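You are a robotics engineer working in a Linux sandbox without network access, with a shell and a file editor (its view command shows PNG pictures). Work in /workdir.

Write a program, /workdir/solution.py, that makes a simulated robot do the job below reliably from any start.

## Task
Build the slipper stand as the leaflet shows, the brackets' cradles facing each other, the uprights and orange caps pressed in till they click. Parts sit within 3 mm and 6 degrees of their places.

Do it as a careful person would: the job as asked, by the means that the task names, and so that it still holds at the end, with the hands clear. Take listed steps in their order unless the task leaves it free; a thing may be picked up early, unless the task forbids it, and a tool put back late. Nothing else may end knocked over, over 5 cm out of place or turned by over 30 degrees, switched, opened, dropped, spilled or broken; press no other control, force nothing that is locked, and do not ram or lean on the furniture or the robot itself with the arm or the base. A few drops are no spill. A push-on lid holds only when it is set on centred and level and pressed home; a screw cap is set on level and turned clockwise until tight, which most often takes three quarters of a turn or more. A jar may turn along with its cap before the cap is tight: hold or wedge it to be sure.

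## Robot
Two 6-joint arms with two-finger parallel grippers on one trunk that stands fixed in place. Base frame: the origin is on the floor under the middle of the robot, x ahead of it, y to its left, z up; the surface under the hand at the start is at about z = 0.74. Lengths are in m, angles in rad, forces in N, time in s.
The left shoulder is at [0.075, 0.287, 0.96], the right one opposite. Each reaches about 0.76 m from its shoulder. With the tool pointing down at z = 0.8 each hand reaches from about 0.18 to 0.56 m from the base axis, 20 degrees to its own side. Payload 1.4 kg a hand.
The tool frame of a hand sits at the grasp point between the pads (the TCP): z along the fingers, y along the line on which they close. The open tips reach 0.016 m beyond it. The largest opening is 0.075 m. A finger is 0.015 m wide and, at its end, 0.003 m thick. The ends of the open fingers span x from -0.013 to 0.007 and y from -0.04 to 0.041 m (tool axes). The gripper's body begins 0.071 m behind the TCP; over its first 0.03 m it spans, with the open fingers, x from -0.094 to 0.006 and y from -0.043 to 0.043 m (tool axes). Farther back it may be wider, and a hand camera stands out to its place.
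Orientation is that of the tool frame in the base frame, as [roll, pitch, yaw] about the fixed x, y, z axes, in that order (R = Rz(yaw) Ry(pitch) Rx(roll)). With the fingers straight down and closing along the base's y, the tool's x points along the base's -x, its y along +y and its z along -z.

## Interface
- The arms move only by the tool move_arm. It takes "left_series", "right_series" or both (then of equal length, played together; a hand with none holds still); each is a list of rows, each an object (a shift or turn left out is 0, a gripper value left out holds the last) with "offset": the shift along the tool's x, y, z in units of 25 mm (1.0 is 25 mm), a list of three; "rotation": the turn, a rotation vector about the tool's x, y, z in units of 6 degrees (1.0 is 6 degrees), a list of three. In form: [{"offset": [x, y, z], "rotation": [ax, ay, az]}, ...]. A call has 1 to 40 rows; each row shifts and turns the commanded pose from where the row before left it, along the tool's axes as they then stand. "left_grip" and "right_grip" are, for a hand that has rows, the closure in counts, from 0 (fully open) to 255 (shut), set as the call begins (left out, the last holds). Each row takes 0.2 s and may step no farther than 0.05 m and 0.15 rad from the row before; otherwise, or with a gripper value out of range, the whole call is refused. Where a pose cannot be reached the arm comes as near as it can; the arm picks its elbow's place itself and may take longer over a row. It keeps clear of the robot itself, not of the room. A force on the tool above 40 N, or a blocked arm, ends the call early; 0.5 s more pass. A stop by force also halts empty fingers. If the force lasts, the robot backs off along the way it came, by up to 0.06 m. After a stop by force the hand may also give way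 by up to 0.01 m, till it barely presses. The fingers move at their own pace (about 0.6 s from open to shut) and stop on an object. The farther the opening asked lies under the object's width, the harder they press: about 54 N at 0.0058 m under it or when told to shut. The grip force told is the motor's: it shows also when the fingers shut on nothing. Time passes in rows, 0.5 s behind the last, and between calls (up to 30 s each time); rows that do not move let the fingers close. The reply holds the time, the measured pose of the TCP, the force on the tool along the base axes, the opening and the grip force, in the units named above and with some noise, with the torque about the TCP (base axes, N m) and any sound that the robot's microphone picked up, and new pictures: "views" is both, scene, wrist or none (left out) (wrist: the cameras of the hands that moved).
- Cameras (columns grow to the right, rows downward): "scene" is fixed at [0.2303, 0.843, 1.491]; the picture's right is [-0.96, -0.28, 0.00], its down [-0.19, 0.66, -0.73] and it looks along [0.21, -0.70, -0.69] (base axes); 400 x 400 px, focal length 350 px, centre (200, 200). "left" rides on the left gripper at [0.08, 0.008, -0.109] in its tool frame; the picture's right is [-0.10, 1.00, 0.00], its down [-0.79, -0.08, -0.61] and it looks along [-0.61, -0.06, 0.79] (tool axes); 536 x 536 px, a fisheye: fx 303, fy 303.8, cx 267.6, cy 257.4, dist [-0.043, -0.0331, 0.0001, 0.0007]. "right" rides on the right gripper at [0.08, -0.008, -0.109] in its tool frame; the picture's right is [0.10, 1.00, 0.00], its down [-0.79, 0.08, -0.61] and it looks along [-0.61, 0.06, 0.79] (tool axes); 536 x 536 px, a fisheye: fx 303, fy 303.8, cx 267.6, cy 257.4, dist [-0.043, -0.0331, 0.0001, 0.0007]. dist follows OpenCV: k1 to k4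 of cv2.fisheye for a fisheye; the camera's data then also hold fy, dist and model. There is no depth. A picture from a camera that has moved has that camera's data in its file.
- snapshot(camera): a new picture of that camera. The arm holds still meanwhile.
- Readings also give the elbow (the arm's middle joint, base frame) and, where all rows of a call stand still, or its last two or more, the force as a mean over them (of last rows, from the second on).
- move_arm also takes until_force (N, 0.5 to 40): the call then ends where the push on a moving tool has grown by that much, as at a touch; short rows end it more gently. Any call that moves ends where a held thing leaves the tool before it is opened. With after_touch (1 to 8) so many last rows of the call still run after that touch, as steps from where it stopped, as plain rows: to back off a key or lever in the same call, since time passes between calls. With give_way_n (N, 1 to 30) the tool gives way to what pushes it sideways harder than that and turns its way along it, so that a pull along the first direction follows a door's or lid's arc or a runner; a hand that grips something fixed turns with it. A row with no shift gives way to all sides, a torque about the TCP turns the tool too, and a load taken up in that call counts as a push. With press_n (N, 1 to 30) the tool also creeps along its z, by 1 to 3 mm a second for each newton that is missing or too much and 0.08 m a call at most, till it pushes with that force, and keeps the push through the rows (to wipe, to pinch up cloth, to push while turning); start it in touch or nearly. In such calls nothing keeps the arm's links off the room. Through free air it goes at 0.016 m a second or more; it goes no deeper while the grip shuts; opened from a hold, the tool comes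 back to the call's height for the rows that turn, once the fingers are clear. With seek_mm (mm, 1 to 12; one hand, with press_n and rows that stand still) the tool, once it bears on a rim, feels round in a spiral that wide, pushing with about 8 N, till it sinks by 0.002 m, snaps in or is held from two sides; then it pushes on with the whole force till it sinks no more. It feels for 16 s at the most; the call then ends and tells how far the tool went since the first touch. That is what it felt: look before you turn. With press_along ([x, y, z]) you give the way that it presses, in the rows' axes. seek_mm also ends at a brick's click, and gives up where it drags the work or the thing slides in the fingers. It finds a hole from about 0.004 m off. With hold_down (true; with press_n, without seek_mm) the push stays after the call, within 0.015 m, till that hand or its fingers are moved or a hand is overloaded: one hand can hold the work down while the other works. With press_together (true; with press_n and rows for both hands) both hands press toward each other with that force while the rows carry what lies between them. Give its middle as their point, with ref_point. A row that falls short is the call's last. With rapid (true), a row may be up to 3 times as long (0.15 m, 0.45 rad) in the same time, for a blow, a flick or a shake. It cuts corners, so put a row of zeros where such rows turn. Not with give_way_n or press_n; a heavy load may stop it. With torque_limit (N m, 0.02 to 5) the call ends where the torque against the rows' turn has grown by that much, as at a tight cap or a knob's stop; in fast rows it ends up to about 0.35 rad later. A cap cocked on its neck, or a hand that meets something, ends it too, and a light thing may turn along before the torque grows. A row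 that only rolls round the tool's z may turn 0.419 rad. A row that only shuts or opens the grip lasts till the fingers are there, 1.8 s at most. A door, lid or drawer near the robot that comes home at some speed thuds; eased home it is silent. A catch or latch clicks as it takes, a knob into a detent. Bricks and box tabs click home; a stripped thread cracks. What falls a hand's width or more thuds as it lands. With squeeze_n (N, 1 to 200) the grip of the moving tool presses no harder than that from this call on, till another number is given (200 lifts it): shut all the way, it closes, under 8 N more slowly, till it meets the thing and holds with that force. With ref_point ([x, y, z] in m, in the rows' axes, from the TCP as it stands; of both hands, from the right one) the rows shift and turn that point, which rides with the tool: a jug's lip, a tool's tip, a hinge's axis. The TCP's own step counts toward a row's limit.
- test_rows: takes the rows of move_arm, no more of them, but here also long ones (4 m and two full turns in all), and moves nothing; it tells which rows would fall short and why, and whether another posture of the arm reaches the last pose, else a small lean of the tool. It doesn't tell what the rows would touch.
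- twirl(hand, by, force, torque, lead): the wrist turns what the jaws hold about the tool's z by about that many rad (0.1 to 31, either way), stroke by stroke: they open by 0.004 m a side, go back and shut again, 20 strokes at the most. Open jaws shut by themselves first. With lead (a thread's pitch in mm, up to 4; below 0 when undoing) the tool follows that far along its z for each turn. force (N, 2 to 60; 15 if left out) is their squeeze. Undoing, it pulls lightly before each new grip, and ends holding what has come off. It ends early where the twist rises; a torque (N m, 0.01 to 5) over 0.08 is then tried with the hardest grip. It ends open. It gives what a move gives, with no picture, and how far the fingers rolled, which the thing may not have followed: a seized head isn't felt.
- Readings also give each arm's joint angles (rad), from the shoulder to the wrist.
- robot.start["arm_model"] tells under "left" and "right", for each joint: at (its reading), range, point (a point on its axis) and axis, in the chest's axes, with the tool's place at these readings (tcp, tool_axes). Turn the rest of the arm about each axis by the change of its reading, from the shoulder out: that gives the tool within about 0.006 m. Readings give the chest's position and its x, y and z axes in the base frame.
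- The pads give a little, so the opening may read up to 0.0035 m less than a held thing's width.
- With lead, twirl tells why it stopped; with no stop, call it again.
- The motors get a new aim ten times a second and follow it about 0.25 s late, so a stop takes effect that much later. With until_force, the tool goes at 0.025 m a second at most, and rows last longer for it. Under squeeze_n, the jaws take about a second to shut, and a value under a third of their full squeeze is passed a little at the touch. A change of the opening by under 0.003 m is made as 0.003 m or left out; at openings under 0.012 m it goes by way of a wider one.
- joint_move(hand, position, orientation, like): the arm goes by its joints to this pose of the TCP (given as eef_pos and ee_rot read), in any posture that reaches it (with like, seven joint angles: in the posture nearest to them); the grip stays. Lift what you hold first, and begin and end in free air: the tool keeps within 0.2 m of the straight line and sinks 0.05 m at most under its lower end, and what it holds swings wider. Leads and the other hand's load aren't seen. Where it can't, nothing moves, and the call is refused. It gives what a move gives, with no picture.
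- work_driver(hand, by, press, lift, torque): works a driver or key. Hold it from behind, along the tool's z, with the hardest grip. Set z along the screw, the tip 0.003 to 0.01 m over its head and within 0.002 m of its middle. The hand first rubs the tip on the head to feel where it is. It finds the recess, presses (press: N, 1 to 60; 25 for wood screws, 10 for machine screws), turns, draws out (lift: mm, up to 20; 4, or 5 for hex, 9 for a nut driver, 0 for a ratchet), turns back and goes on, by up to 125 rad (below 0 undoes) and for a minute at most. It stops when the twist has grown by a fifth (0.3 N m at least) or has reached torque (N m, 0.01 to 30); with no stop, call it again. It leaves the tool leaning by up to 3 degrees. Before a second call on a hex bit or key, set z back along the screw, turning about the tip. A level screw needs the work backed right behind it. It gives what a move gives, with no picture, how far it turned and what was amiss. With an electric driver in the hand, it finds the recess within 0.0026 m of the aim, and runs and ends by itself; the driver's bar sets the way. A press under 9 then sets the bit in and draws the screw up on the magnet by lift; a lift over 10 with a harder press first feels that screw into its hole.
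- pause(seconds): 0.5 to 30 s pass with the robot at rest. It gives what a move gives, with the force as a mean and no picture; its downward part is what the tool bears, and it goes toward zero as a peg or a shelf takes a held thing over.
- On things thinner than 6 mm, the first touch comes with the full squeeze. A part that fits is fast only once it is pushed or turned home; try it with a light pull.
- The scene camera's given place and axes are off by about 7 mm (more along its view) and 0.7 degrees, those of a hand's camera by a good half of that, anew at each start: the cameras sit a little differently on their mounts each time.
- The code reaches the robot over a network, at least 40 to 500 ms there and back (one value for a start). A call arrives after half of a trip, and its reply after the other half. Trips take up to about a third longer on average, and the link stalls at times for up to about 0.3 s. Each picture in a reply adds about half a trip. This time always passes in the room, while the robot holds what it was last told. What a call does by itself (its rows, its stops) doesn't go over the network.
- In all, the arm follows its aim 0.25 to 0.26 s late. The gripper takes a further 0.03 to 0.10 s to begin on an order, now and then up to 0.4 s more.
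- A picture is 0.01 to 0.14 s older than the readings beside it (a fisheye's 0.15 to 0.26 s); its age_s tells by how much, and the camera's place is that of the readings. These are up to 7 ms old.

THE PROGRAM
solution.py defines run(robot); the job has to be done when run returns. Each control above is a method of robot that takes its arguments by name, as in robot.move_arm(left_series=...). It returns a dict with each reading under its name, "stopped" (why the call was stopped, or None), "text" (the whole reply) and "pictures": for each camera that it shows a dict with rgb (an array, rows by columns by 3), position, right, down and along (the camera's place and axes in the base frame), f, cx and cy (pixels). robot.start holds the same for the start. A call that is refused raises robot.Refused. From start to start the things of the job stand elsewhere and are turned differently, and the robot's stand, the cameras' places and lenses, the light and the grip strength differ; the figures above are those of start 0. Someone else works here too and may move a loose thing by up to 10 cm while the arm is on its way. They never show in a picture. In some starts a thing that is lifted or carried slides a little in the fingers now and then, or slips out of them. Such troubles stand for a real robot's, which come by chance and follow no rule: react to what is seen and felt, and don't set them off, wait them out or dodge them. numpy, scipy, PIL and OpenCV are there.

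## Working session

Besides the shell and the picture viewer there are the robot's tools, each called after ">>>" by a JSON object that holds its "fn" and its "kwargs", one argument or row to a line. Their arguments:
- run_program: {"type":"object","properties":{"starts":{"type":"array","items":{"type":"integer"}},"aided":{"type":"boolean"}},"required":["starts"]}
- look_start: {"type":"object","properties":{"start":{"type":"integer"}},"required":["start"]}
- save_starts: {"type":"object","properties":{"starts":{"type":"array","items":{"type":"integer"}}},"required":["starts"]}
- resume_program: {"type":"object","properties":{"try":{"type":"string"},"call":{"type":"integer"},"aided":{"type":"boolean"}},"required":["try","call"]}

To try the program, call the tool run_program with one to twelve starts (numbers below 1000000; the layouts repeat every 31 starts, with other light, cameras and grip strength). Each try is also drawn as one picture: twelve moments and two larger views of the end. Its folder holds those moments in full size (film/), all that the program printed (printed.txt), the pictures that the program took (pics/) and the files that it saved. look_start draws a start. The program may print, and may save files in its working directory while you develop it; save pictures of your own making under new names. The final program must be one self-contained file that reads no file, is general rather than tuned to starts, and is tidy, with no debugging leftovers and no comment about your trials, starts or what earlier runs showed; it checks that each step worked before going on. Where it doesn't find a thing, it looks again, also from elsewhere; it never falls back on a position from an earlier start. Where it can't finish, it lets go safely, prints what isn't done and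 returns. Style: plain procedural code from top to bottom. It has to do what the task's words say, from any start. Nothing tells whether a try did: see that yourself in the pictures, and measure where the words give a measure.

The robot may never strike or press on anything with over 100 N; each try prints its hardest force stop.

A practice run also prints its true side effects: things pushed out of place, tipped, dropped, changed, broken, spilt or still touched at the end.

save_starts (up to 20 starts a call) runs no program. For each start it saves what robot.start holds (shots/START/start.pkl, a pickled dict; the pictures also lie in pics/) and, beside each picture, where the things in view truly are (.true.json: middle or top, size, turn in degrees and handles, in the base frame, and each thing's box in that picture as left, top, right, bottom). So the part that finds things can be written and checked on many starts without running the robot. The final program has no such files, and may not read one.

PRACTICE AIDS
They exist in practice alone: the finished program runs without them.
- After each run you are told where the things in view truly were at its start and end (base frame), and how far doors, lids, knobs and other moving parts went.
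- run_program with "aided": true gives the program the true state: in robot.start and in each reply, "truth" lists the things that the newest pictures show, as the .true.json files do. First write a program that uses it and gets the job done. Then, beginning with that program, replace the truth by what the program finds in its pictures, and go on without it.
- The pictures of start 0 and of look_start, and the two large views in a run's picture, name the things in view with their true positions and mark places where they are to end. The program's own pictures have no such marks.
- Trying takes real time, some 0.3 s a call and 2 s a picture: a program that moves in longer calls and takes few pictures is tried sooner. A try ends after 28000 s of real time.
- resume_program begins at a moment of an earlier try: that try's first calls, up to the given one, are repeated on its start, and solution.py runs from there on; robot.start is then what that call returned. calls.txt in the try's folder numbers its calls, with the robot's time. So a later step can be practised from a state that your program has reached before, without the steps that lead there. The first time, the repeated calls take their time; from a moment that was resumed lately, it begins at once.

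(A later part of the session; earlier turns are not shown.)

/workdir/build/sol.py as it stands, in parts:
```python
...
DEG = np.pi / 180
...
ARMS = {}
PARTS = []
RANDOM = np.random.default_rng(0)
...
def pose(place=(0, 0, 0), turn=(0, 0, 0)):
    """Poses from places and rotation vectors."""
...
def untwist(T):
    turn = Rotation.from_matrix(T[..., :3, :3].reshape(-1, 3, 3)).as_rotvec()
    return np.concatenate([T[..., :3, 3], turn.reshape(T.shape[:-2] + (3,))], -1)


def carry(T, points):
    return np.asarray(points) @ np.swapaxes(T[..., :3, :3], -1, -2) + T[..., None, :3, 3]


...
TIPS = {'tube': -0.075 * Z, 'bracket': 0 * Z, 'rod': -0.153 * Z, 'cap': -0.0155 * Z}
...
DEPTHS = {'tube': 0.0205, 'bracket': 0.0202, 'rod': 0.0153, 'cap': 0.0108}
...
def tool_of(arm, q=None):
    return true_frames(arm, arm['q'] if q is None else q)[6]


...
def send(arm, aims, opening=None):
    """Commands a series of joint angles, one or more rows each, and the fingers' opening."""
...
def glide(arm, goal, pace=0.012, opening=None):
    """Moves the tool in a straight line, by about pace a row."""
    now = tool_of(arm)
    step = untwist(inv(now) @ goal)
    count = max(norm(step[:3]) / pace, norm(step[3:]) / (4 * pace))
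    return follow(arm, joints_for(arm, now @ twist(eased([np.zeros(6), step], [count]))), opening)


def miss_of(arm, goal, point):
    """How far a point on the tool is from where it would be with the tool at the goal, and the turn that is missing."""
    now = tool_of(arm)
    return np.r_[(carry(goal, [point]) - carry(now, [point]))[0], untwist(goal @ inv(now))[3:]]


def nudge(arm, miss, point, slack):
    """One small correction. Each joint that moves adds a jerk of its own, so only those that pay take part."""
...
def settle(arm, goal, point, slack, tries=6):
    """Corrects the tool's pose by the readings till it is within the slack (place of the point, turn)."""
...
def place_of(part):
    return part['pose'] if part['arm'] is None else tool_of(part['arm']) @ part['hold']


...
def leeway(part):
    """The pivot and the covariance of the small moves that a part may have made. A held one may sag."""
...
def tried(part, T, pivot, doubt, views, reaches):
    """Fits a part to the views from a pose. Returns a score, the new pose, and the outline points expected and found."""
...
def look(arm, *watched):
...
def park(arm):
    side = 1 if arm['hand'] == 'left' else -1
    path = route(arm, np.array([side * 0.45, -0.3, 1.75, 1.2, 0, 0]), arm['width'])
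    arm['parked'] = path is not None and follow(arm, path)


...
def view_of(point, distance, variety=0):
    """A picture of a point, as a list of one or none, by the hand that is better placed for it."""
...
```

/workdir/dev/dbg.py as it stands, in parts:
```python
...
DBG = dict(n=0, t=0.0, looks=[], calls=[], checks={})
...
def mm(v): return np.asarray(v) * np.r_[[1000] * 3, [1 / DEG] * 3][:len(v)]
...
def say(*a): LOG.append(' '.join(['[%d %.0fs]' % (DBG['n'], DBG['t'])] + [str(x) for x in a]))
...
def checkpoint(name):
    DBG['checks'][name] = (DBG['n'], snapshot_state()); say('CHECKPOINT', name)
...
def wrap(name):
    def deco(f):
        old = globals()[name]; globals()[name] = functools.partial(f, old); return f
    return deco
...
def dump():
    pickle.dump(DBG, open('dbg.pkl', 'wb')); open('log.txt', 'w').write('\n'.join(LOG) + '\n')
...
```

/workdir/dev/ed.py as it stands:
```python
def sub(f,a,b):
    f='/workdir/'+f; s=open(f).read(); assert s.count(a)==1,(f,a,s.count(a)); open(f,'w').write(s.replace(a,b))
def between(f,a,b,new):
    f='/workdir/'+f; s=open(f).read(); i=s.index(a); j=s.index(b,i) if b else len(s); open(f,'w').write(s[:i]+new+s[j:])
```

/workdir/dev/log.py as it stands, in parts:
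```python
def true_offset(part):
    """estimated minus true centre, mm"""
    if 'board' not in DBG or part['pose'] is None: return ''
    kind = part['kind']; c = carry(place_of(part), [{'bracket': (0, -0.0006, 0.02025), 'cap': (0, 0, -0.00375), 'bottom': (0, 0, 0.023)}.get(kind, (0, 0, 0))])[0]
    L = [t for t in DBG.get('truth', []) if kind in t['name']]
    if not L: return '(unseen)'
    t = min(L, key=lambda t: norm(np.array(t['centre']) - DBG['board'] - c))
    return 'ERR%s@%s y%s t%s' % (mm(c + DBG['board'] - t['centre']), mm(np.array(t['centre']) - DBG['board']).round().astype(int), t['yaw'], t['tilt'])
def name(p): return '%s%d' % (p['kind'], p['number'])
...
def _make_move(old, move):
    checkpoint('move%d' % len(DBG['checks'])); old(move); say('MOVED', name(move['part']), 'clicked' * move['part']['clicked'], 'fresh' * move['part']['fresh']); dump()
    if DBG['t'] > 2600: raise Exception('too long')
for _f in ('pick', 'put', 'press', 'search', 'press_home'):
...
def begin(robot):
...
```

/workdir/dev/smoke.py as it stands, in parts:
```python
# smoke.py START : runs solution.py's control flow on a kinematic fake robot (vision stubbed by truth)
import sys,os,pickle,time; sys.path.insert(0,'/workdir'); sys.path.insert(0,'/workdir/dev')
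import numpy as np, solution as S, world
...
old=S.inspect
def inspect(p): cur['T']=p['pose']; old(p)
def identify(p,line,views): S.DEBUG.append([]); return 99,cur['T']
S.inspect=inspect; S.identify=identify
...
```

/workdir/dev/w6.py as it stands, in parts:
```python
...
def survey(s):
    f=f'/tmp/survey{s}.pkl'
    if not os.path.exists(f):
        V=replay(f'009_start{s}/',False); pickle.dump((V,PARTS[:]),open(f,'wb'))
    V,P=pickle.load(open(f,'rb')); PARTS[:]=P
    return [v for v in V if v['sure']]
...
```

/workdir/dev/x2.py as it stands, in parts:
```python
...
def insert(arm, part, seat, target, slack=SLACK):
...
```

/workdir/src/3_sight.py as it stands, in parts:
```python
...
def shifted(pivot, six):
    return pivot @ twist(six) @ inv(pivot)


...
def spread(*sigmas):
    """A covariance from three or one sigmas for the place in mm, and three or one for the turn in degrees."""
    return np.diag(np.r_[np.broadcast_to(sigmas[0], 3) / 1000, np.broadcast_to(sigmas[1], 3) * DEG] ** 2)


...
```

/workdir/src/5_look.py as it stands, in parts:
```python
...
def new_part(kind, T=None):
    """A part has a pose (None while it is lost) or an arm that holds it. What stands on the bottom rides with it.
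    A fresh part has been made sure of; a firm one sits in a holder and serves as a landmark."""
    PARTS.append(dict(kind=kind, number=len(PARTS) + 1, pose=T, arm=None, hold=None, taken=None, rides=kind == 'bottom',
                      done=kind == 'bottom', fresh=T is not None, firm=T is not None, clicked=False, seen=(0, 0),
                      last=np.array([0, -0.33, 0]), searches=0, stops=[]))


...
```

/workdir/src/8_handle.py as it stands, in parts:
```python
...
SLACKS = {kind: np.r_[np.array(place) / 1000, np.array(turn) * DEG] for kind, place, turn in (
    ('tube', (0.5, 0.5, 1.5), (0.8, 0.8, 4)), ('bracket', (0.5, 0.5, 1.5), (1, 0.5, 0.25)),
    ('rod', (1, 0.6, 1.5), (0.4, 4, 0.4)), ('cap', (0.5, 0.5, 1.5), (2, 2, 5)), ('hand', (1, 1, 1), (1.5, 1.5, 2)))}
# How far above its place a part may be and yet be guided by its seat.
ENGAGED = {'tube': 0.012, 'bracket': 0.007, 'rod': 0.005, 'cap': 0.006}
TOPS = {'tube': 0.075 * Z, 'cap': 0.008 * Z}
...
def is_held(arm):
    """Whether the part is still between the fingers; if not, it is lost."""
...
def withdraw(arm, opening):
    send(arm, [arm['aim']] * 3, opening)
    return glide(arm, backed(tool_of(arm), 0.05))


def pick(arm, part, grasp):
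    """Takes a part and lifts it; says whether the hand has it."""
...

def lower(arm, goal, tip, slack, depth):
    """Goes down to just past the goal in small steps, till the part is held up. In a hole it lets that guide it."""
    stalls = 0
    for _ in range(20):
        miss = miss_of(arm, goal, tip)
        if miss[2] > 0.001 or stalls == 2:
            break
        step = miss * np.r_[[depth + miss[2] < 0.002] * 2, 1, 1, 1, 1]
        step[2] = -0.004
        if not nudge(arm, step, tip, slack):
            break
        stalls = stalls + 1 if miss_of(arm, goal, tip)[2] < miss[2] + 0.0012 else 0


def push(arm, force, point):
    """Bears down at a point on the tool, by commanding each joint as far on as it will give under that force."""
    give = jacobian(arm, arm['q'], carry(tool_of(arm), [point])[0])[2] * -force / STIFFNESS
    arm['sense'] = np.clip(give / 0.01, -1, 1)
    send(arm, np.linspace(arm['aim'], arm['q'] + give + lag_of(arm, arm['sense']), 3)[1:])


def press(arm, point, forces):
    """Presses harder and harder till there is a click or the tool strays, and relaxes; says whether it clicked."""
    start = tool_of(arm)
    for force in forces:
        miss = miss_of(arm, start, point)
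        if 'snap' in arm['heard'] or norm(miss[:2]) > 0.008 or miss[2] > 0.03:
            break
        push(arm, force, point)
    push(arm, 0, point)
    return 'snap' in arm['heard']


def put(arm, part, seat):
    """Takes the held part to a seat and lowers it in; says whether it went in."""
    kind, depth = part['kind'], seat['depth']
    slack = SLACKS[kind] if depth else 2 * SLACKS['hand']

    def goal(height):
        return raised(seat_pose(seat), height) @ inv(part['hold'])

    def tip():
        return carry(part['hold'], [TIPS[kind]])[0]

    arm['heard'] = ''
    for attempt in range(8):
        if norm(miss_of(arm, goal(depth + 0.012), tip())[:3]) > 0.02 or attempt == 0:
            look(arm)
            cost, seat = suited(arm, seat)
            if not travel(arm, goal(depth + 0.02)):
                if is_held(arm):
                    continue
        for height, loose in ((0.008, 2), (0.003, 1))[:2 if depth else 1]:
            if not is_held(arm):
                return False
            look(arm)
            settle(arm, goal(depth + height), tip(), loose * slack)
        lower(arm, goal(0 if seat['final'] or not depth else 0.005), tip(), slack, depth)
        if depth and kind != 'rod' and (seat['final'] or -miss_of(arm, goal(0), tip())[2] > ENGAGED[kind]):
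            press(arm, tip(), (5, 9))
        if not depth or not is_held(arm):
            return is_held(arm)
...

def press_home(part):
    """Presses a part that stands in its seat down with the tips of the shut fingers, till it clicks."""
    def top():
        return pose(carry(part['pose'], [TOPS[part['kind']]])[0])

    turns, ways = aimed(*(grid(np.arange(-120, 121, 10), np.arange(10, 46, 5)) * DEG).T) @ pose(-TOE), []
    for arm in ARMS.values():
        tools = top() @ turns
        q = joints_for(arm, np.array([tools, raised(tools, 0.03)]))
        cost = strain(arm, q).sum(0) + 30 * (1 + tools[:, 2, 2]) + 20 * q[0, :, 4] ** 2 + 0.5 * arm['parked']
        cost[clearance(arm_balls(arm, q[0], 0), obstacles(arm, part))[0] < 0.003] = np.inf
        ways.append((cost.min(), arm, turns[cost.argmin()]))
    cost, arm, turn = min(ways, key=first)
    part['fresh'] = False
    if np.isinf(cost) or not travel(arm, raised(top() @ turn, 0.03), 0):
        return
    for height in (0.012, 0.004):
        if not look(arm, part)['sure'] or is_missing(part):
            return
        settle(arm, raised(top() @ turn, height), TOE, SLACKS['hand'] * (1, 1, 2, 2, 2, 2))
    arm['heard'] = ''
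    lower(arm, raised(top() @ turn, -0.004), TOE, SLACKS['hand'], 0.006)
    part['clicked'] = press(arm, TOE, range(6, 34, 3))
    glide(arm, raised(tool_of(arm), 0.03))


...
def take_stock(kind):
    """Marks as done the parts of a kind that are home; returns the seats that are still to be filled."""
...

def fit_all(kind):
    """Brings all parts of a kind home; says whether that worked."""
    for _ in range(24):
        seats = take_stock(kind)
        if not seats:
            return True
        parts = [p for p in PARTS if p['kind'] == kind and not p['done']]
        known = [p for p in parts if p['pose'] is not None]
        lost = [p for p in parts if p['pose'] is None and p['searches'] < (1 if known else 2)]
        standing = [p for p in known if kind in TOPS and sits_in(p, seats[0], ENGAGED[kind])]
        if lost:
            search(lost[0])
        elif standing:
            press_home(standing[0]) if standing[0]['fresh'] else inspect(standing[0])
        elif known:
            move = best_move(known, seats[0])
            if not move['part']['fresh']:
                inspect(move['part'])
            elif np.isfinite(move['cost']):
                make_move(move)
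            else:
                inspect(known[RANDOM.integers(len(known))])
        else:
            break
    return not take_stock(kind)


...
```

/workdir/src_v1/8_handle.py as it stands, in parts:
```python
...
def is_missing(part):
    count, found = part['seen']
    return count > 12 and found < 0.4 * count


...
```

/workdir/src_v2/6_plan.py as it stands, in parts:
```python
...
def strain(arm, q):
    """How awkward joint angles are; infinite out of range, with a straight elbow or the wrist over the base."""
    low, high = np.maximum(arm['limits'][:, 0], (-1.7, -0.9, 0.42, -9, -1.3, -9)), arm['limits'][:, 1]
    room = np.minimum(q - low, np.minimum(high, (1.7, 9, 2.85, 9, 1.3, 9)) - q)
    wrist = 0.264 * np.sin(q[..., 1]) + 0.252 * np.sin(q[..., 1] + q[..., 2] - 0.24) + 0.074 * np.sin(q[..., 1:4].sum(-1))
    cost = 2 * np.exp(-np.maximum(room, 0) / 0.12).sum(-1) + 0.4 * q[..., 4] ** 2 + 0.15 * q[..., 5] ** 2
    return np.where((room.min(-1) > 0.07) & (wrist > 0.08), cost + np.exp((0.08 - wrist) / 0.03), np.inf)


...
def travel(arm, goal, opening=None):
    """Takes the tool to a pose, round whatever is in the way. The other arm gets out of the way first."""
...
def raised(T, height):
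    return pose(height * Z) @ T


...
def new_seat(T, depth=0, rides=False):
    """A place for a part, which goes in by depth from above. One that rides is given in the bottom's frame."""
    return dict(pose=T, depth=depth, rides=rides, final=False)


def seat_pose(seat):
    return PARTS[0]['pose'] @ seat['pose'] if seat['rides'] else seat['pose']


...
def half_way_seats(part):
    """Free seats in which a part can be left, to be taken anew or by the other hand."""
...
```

```bash
cd /workdir && cat > /tmp/e.py <<'E'
import sys; sys.path.insert(0,'/workdir/dev')
from ed import *
f='src/8_handle.py'
between(f,"def lower(","def push(",'''def lower(arm, goal, tip, slack, depth):
    """Goes down to just past the goal in small steps, till the part is held up. Close over the rim it waits till it
    is centred; in the hole it lets that guide it."""
    stalls = waits = 0
    for _ in range(24):
        miss = miss_of(arm, goal, tip)
        gap = -miss[2] - depth
        if miss[2] > 0.001 or stalls == 2:
            break
        wait = depth and 0.0005 < gap < 0.005 and waits < 4 and norm(miss[:2] / slack[:2]) > 1.8
        step = miss * np.r_[[gap > -0.002] * 2, 1, 1, 1, 1]
        step[2] = 0 if wait else -0.003 if gap > -0.003 else -0.005
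        if not nudge(arm, step, tip, slack if wait else np.r_[slack[:2], 0.0008, slack[3:]]):
            break
        waits += wait
        stalls = stalls + 1 if not wait and miss_of(arm, goal, tip)[2] < miss[2] + 0.001 else 0


''')
between(f,"def press(arm","def press_home",'''def press(arm, point, forces):
    """Presses harder and harder till there is a click or the tool strays; says whether it clicked."""
    start = tool_of(arm)
    for force in forces:
        miss = miss_of(arm, start, np.zeros(3))
        if 'snap' in arm['heard'] or norm(miss[:2]) > 0.01 or miss[2] > 0.03:
            break
        push(arm, force, point)
    return 'snap' in arm['heard']


def tipped(T, short, angle):
    """A rod's pose, drawn back from the wall at its tip, with the other end raised."""
    tip, axis = carry(T, [TIPS['rod']])[0], T[:3, 2]
    return pose(tip + short * axis, angle * np.cross(axis, Z)) @ pose(-tip) @ T


def feel(part, view, rise):
    """A part that stands on a rim is higher by rise than was thought; the picture then tells how far out it is."""
    tool = tool_of(part['arm'])
    T = tried(part, raised(place_of(part), rise), pose(tool[:3, 3]), spread((2, 2, 0.2), 0.5), [view], (8, 5, 3))[1]
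    part['hold'] = part['taken'] = inv(tool) @ T


def put(arm, part, seat):
    """Takes the held part to a seat and lowers it in, a rod with its tip first; says whether it went in.
    What has to click there is pressed."""
    kind, depth = part['kind'], seat['depth']
    slack = SLACKS[kind] if depth else 2 * SLACKS['hand']

    def goal(height):
        T = tipped(seat_pose(seat), 0.005, ROD_SLOPE) if kind == 'rod' and seat['final'] else seat_pose(seat)
        return pose(aside + height * Z) @ T @ inv(part['hold'])

    def tip():
        return carry(part['hold'], [TIPS[kind]])[0]

    def height():
        return -miss_of(arm, goal(0), tip())[2]

    arm['heard'] = ''
    for attempt in range(8):
        aside = RANDOM.normal(0, 0.0004 * max(attempt - 2, 0), 3) * (1, 1, 0)
        if attempt == 0 or norm(miss_of(arm, goal(depth + 0.012), tip())[:3]) > 0.02:
            look(arm)
            seat.update(suited(arm, seat)[1])
            if not travel(arm, goal(depth + 0.02)) and is_held(arm):
                continue
            if is_held(arm) and look(arm)['sure']:
                glide(arm, goal(depth + 0.009), 0.006)
        if not is_held(arm):
            return False
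        if not look(arm)['sure']:
            glide(arm, raised(tool_of(arm), 0.04))
            continue
        settle(arm, goal(depth + 0.007), tip(), slack * (3, 3, 3, 1.5, 1.5, 1.5), 4)
        lower(arm, goal(0.002 if kind == 'rod' else 0 if seat['final'] or not depth else 0.005), tip(), slack, depth)
        if not depth or not is_held(arm):
            return is_held(arm)
        if kind != 'rod' and (seat['final'] or height() > ENGAGED[kind]):
            press(arm, tip(), (5, 9))
            if seat['final'] and kind in TOPS and height() < ENGAGED[kind]:
                press(arm, tip(), range(13, 30, 4))
            push(arm, 0, tip())
        if 'snap' in arm['heard'] or not is_held(arm):
            return is_held(arm)
        view = look(arm)
        if -0.008 < height() < ENGAGED[kind] and norm(miss_of(arm, goal(0), tip())[:2]) < 0.006:
            return True
        if kind in TOPS and view['sure'] and -0.004 < height() - depth < 0.015:
            feel(part, view, depth - 0.0003 - height())
        glide(arm, raised(tool_of(arm), depth + 0.008 - height()), 0.006)
    return False


def lay_down(arm, seat):
    """Slides a rod's tip up to the wall of its cradle, and lowers the other end into the cradle opposite."""
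    for angle in (ROD_SLOPE, 0):
        glide(arm, raised(tipped(seat_pose(seat), -0.004, angle), 0.001) @ inv(arm['held']['hold']), 0.004)


def let_go(arm, seat):
    """Opens the fingers and draws back. The part then rests as its seat makes it, about where it was held."""
    part, T = arm['held'], seat_pose(seat)
    push(arm, 0, np.zeros(3))
    off = untwist(inv(pose(T[:3, 3])) @ place_of(part) @ inv(T) @ pose(T[:3, 3]))
    if norm(off[:3]) < 0.015:
        off *= (0, 0, part['kind'] != 'rod' and off[2] > 0.002, 0, 0, 0) if seat['depth'] else (1, 1, 0, 0, 0, 1)
    part.update(pose=shifted(pose(T[:3, 3]), off) @ T, arm=None, rides=seat['rides'], clicked='snap' in arm['heard'])
    part['stops'].append(T[:3, 3])
    arm['held'] = None
    withdraw(arm, arm['width'] + 0.016)


def make_move(move):
    """Takes a part to a seat, or, where it won't go in, sets it down elsewhere; then looks how it sits."""
    arm, part, seat = move['arm'], move['part'], move['seat']
    home = new_seat(part['pose'], DEPTHS[part['kind']] * part['firm'])
    if not pick(arm, part, move['grasp']):
        return
    if put(arm, part, seat):
        if seat['final'] and part['kind'] == 'rod':
            lay_down(arm, seat)
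    elif is_held(arm):
        for _, seat in sorted((suited(arm, s) for s in [home] + half_way_seats(part)), key=first)[:3]:
            if put(arm, part, seat) or not is_held(arm):
                break
    if is_held(arm):
        let_go(arm, seat)
        part['fresh'] = look(arm, part)['sure'] and not is_missing(part)


''')
sub(f,"""    if np.isinf(cost) or not travel(arm, raised(top() @ turn, 0.03), 0):
        return
""","""    if np.isinf(cost) or not travel(arm, raised(top() @ turn, 0.03)):
        return
    send(arm, [arm['aim']] * 2, 0)
""")
sub(f,"""    part['clicked'] = press(arm, TOE, range(6, 34, 3))
""","""    part['clicked'] = press(arm, TOE, range(8, 37, 4))
    push(arm, 0, TOE)
""")
sub(f,"""TOE = ""","""ROD_SLOPE = 5 * DEG
TOE = """)
sub(f,"'rod': 0.005, 'cap'","'rod': 0.007, 'cap'")
sub(f,"""def fit_all(kind):
    \"\"\"Brings all parts of a kind home; says whether that worked.\"\"\"
    for _ in range(24):
        seats = take_stock(kind)
        if not seats:
            return True
""","""def survey(kind):
    \"\"\"Looks at both ends of the stand and takes back what isn't seen in its place; says whether all is well.\"\"\"
    parts = [p for p in PARTS if p['kind'] == kind]
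    for y in (-0.1, 0.1) if ARMS['left']['parked'] else (0.1, -0.1):
        for view in view_of(carry(PARTS[0]['pose'], [(0, y, parts[0]['pose'][2, 3])])[0], 0.25):
            for part in parts:
                count, found = part['seen'] = tried(part, part['pose'], *leeway(part), [view], (3, 2.5))[2]
                if count > 20 and found < (0.25 if part['clicked'] else 0.55) * count:
                    part.update(done=False, fresh=False, firm=False)
    return all(part['done'] for part in parts)


def fit_all(kind):
    \"\"\"Brings all parts of a kind home; says whether that worked.\"\"\"
    for _ in range(24):
        if not take_stock(kind) and survey(kind):
            return True
        seats = take_stock(kind)
        if not seats:
            continue
""")
f='src/6_plan.py'
sub(f,"""    return np.where((room.min(-1) > 0.07) & (wrist > 0.08), cost + np.exp((0.08 - wrist) / 0.03), np.inf)""",
"""    cost = cost + np.exp((0.08 - wrist) / 0.03) + 6 * np.exp((0.42 - q[..., 2]) / 0.15)
    return np.where((room.min(-1) > 0.07) & (wrist > 0.08), cost, np.inf)""")
f='dev/log.py'
open('/workdir/'+f,'a').write('''@wrap('survey')
def _survey(old, kind):
    DBG['sv'] = []; r = old(kind); say('SURVEY', kind, r, *DBG.pop('sv')); return r
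@wrap('tried')
def _tried(old, part, *a):
    r = old(part, *a)
    if 'sv' in DBG: DBG['sv'].append('%s %d/%d' % (name(part), r[2][1], r[2][0]))
    return r
@wrap('feel')
def _feel(old, part, view, rise):
    T = place_of(part); old(part, view, rise); say('  feel', mm(place_of(part)[:3, 3] - T[:3, 3]), true_offset(part))
@wrap('lay_down')
def _lay_down(old, arm, seat):
    old(arm, seat); p = arm['held']; say('  laid', mm(miss_of(arm, seat_pose(seat) @ inv(p['hold']), carry(p['hold'], [TIPS['rod']])[0])), 'F', arm['force'])
''')
E
python /tmp/e.py && sed -i 's/^def identify(p,line,views): S.DEBUG/S.tried=lambda part,T,*a:(99,T,(50,50))\ndef identify(p,line,views): S.DEBUG/; s/h+._grip_width.:f.w\[h\],/h+"_grip_width":f.w[h],h+"_joint angles":np.insert(joints(ARMS[h],T)*ARMS[h]["signs"],2,0)+UPRIGHT,/' dev/smoke.py && dev/mk.sh dev/dbg.py dev/log.py dev/y1.py && time python dev/smoke.py 1; tail -5 /tmp/log.txt
```

```text
1715 solution.py
1 robot 900s cpu 20 done 14 plans 21
[537 873s] PUT True
[541 878s] MOVED cap15 clicked fresh
[542 880s]   travel right True 2s miss [ 0.1  0.  -0. ] q [33 19 62 69 -3 -6] w 0.03
[545 892s]   travel left True 13s miss [ 0.  0. -0.] q [  10   12   83   79   29 -102] w 0.03
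[546 892s] SURVEY cap True
real	0m20.364s
user	0m28.762s
sys	0m0.494s
```

```bash
cd /workdir && cat > /tmp/e.py <<'E'
import sys; sys.path.insert(0,'/workdir/dev')
from ed import *
f='src/8_handle.py'
sub(f,"part.update(done=False, fresh=False, firm=False)\n    return all","part.update(done=False, fresh=False, firm=False, clicked=False)\n    return all")
sub(f,"""    part['clicked'] = press(arm, TOE, range(8, 37, 4))
""","""    part['presses'] += 1
    part['clicked'] = press(arm, TOE, range(8, 37, 4)) or part['presses'] > 3
""")
sub('src/5_look.py',"searches=0, stops=[]","searches=0, presses=0, stops=[]")
sub('dev/log.py',"""    if DBG['t'] > 2600: raise Exception('too long')""","""    late()""")
open('/workdir/dev/log.py','a').write('''def late():
    if DBG['t'] > DBG.get('limit', 9999): raise Exception('too long')
@wrap('view_of')
def _view_of(old, *a):
    late(); return old(*a)
''')
open('/workdir/dev/y1.py','w').write('''LIMITS = dict(tube=600, bracket=400, rod=500, cap=600)
def run(robot):
    try:
        begin(robot)
        for kind in ('tube', 'bracket', 'rod', 'cap'):
            if all(p['done'] for p in PARTS if p['kind'] == kind): continue
            checkpoint(kind); DBG['limit'] = (DBG['t'] or robot.start.get('time_s', 0)) + LIMITS[kind]
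            if not fit_all(kind): print('FAILED at', kind); break
        for arm in ARMS.values(): park(arm)
    except Exception as e: say(traceback.format_exc() if str(e) != 'too long' else 'TOO LONG'); print(traceback.format_exc()[-200:] if str(e) != 'too long' else 'too long at ' + kind)
    dump()
''')
E
python /tmp/e.py && dev/mk.sh dev/dbg.py dev/log.py dev/y1.py && time python dev/smoke.py 27; tail -2 /tmp/log.txt
```

```text
1723 solution.py
27 robot 876s cpu 13 done 14 plans 20
[502 870s]   travel left True 6s miss [ 0.1 -0.  -0. ] q [-8  5 75 80  1  2] w 0.03
[503 870s] SURVEY cap Truereal	0m13.498s
user	0m22.023s
sys	0m0.546s
```

>>> {"fn": "run_program", "kwargs": {
  "starts": [1,8,11,27],
  "aided": true
}}

```text
start 1: the program ran to its end; ended at 699 s after 407 calls; force stops 0; side effects: none; picture: runs/013_start1/film.png
truly, at the start (base frame, m): side bracket middle [0.455, -0.155, 0.772], turned -90.0 degrees; side bracket middle [0.455, -0.214, 0.772], turned 90.0 degrees; shelf rod middle [0.42, 0.281, 0.768], turned 0.0 degrees; shelf rod middle [0.42, 0.336, 0.768], turned 0.0 degrees; shelf rod middle [0.42, 0.391, 0.768], turned 0.0 degrees; shelf rod middle [0.42, 0.446, 0.768], turned 0.0 degrees; upright tube middle [0.455, -0.285, 0.827], turned -90.0 degrees; upright tube middle [0.455, -0.345, 0.827], turned -90.0 degrees; upright tube middle [0.535, -0.285, 0.827], turned -90.0 degrees; upright tube middle [0.535, -0.345, 0.827], turned -90.0 degrees; corner cap middle [0.317, -0.186, 0.764], turned 38.0 degrees; corner cap middle [0.404, -0.314, 0.764], turned -165.0 degrees; corner cap middle [0.332, -0.363, 0.764], turned 177.0 degrees; corner cap middle [0.316, -0.293, 0.764], turned 69.0 degrees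; slipper stand bottom middle [0.45, 0.06, 0.775], turned -90.0 degrees; slipper stand board middle [0.42, 0.06, 0.755], turned -90.0 degrees
truly, at the end (base frame, m): side bracket middle [0.453, -0.156, 0.772], turned -90.0 degrees; side bracket middle [0.453, -0.215, 0.772], turned 90.0 degrees; shelf rod middle [0.419, 0.28, 0.768], turned 0.0 degrees; shelf rod middle [0.419, 0.335, 0.768], turned 0.0 degrees; shelf rod middle [0.42, 0.39, 0.768], turned 0.0 degrees; shelf rod middle [0.42, 0.445, 0.768], turned 0.0 degrees; upright tube middle [0.458, -0.281, 0.827], turned -79.0 degrees; upright tube middle [0.541, 0.208, 0.853], turned -74.0 degrees; upright tube middle [0.533, -0.286, 0.827], turned -83.0 degrees; upright tube middle [0.533, -0.34, 0.827], turned -93.0 degrees; corner cap middle [0.315, -0.186, 0.764], turned 38.0 degrees; corner cap middle [0.402, -0.315, 0.764], turned -165.0 degrees; corner cap middle [0.33, -0.363, 0.764], turned 177.0 degrees; corner cap middle [0.314, -0.293, 0.764], turned 69.0 degrees; slipper stand bottom middle [0.442, 0.061, 0.775], turned -92.0 degrees; slipper stand board middle [0.419, 0.059, 0.755], turned -90.0 degrees
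too long at tube

start 8: the program ran to its end; ended at 1098 s after 642 calls; force stops 0; side effects: none; picture: runs/013_start8/film.png
truly, at the start (base frame, m): side bracket middle [0.405, -0.105, 0.772], turned -90.0 degrees; side bracket middle [0.405, -0.164, 0.772], turned 90.0 degrees; shelf rod middle [0.37, 0.331, 0.768], turned 0.0 degrees; shelf rod middle [0.37, 0.386, 0.768], turned 0.0 degrees; shelf rod middle [0.37, 0.441, 0.768], turned 0.0 degrees; shelf rod middle [0.37, 0.496, 0.768], turned 0.0 degrees; upright tube middle [0.405, -0.235, 0.827], turned -90.0 degrees; upright tube middle [0.405, -0.295, 0.827], turned -90.0 degrees; upright tube middle [0.485, -0.235, 0.827], turned -90.0 degrees; upright tube middle [0.485, -0.295, 0.827], turned -90.0 degrees; corner cap middle [0.31, -0.224, 0.764], turned -127.0 degrees; corner cap middle [0.357, -0.223, 0.764], turned -47.0 degrees; corner cap middle [0.326, -0.309, 0.764], turned 1.0 degrees; corner cap middle [0.26, -0.264, 0.764], turned -15.0 degrees; slipper stand bottom middle [0.4, 0.11, 0.775], turned -90.0 degrees; slipper stand board middle [0.37, 0.11, 0.755], turned -90.0 degrees
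truly, at the end (base frame, m): side bracket middle [0.401, 0.26, 0.928], turned -90.0 degrees; side bracket middle [0.399, -0.039, 0.928], turned 90.0 degrees; shelf rod middle [0.338, 0.111, 0.929], turned -90.0 degrees; shelf rod middle [0.464, 0.111, 0.929], turned -90.0 degrees; shelf rod middle [0.422, 0.111, 0.929], turned -90.0 degrees; shelf rod middle [0.38, 0.111, 0.929], turned -90.0 degrees; upright tube middle [0.496, 0.26, 0.853], turned -36.0 degrees; upright tube middle [0.306, 0.261, 0.853], turned -16.0 degrees; upright tube middle [0.304, -0.039, 0.853], turned -48.0 degrees; upright tube middle [0.494, -0.04, 0.853], turned -71.0 degrees; corner cap middle [0.496, 0.26, 0.95], turned -77.0 degrees; corner cap middle [0.306, 0.261, 0.95], turned 30.0 degrees; corner cap middle [0.494, -0.04, 0.95], turned 84.0 degrees; corner cap middle [0.304, -0.039, 0.95], turned -135.0 degrees; slipper stand bottom middle [0.4, 0.11, 0.775], turned -90.0 degrees; slipper stand board middle [0.37, 0.11, 0.755], turned -90.0 degrees

start 11: the program ran to its end; ended at 1054 s after 633 calls; force stops 0; side effects: none; picture: runs/013_start11/film.png
truly, at the start (base frame, m): side bracket middle [0.505, -0.055, 0.772], turned -90.0 degrees; side bracket middle [0.505, -0.114, 0.772], turned 90.0 degrees; shelf rod middle [0.47, 0.381, 0.768], turned 0.0 degrees; shelf rod middle [0.47, 0.436, 0.768], turned 0.0 degrees; shelf rod middle [0.47, 0.491, 0.768], turned 0.0 degrees; shelf rod middle [0.47, 0.546, 0.768], turned 0.0 degrees; upright tube middle [0.505, -0.185, 0.827], turned -90.0 degrees; upright tube middle [0.505, -0.245, 0.827], turned -90.0 degrees; upright tube middle [0.585, -0.185, 0.827], turned -90.0 degrees;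 upright tube middle [0.585, -0.245, 0.827], turned -90.0 degrees; corner cap middle [0.356, -0.166, 0.764], turned 125.0 degrees; corner cap middle [0.345, -0.125, 0.768], turned -90.0 degrees; corner cap middle [0.457, -0.251, 0.764], turned -98.0 degrees; corner cap middle [0.381, -0.241, 0.764], turned -176.0 degrees; slipper stand bottom middle [0.5, 0.16, 0.775], turned -90.0 degrees; slipper stand board middle [0.47, 0.16, 0.755], turned -90.0 degrees
truly, at the end (base frame, m): side bracket middle [0.494, 0.302, 0.928], turned -90.0 degrees; side bracket middle [0.493, 0.003, 0.928], turned 90.0 degrees; shelf rod middle [0.472, 0.153, 0.929], turned -90.0 degrees; shelf rod middle [0.556, 0.153, 0.929], turned -90.0 degrees; shelf rod middle [0.514, 0.153, 0.929], turned -90.0 degrees; shelf rod middle [0.43, 0.153, 0.929], turned -90.0 degrees; upright tube middle [0.589, 0.302, 0.853], turned -39.0 degrees; upright tube middle [0.399, 0.302, 0.853], turned -46.0 degrees; upright tube middle [0.398, 0.002, 0.853], turned -62.0 degrees; upright tube middle [0.588, 0.002, 0.853], turned -77.0 degrees; corner cap middle [0.399, 0.302, 0.95], turned -143.0 degrees; corner cap middle [0.589, 0.302, 0.95], turned -30.0 degrees; corner cap middle [0.588, 0.002, 0.95], turned -106.0 degrees; corner cap middle [0.398, 0.002, 0.95], turned -153.0 degrees; slipper stand bottom middle [0.494, 0.152, 0.775], turned -90.0 degrees

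start 27: the program ran to its end; ended at 1218 s after 611 calls; force stops 0; side effects: none; picture: runs/013_start27/film.png
truly, at the start (base frame, m): side bracket middle [0.405, -0.056, 0.772], turned -90.0 degrees; side bracket middle [0.405, -0.114, 0.772], turned 90.0 degrees; shelf rod middle [0.37, 0.381, 0.768], turned 0.0 degrees; shelf rod middle [0.37, 0.436, 0.768], turned 0.0 degrees; shelf rod middle [0.37, 0.491, 0.768], turned 0.0 degrees; shelf rod middle [0.37, 0.546, 0.768], turned 0.0 degrees; upright tube middle [0.405, -0.185, 0.827], turned -90.0 degrees; upright tube middle [0.405, -0.245, 0.827], turned -90.0 degrees; upright tube middle [0.485, -0.185, 0.827], turned -90.0 degrees; upright tube middle [0.485, -0.245, 0.827], turned -90.0 degrees; corner cap middle [0.262, -0.077, 0.764], turned 166.0 degrees; corner cap middle [0.343, -0.269, 0.764], turned -70.0 degrees; corner cap middle [0.324, -0.191, 0.764], turned -134.0 degrees; corner cap middle [0.267, -0.272, 0.764], turned -71.0 degrees; slipper stand bottom middle [0.4, 0.16, 0.775], turned -90.0 degrees; slipper stand board middle [0.37, 0.16, 0.755], turned -90.0 degrees
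truly, at the end (base frame, m): side bracket middle [0.398, 0.303, 0.928], turned -90.0 degrees; side bracket middle [0.397, 0.004, 0.928], turned 90.0 degrees; shelf rod middle [0.376, 0.154, 0.929], turned -90.0 degrees; shelf rod middle [0.461, 0.154, 0.929], turned -90.0 degrees; shelf rod middle [0.418, 0.154, 0.929], turned -90.0 degrees; shelf rod middle [0.335, 0.155, 0.929], turned -90.0 degrees; upright tube middle [0.493, 0.303, 0.853], turned -34.0 degrees; upright tube middle [0.301, 0.004, 0.853], turned 149.0 degrees; upright tube middle [0.303, 0.304, 0.853], turned -4.0 degrees; upright tube middle [0.491, 0.003, 0.853], turned -70.0 degrees; corner cap middle [0.303, 0.304, 0.95], turned -130.0 degrees; corner cap middle [0.492, 0.003, 0.95], turned 7.0 degrees; corner cap middle [0.493, 0.303, 0.95], turned -72.0 degrees; corner cap middle [0.302, 0.004, 0.95], turned 123.0 degrees; slipper stand bottom middle [0.397, 0.153, 0.775], turned -90.0 degrees; slipper stand board middle [0.37, 0.16, 0.755], turned -90.0 degrees
```

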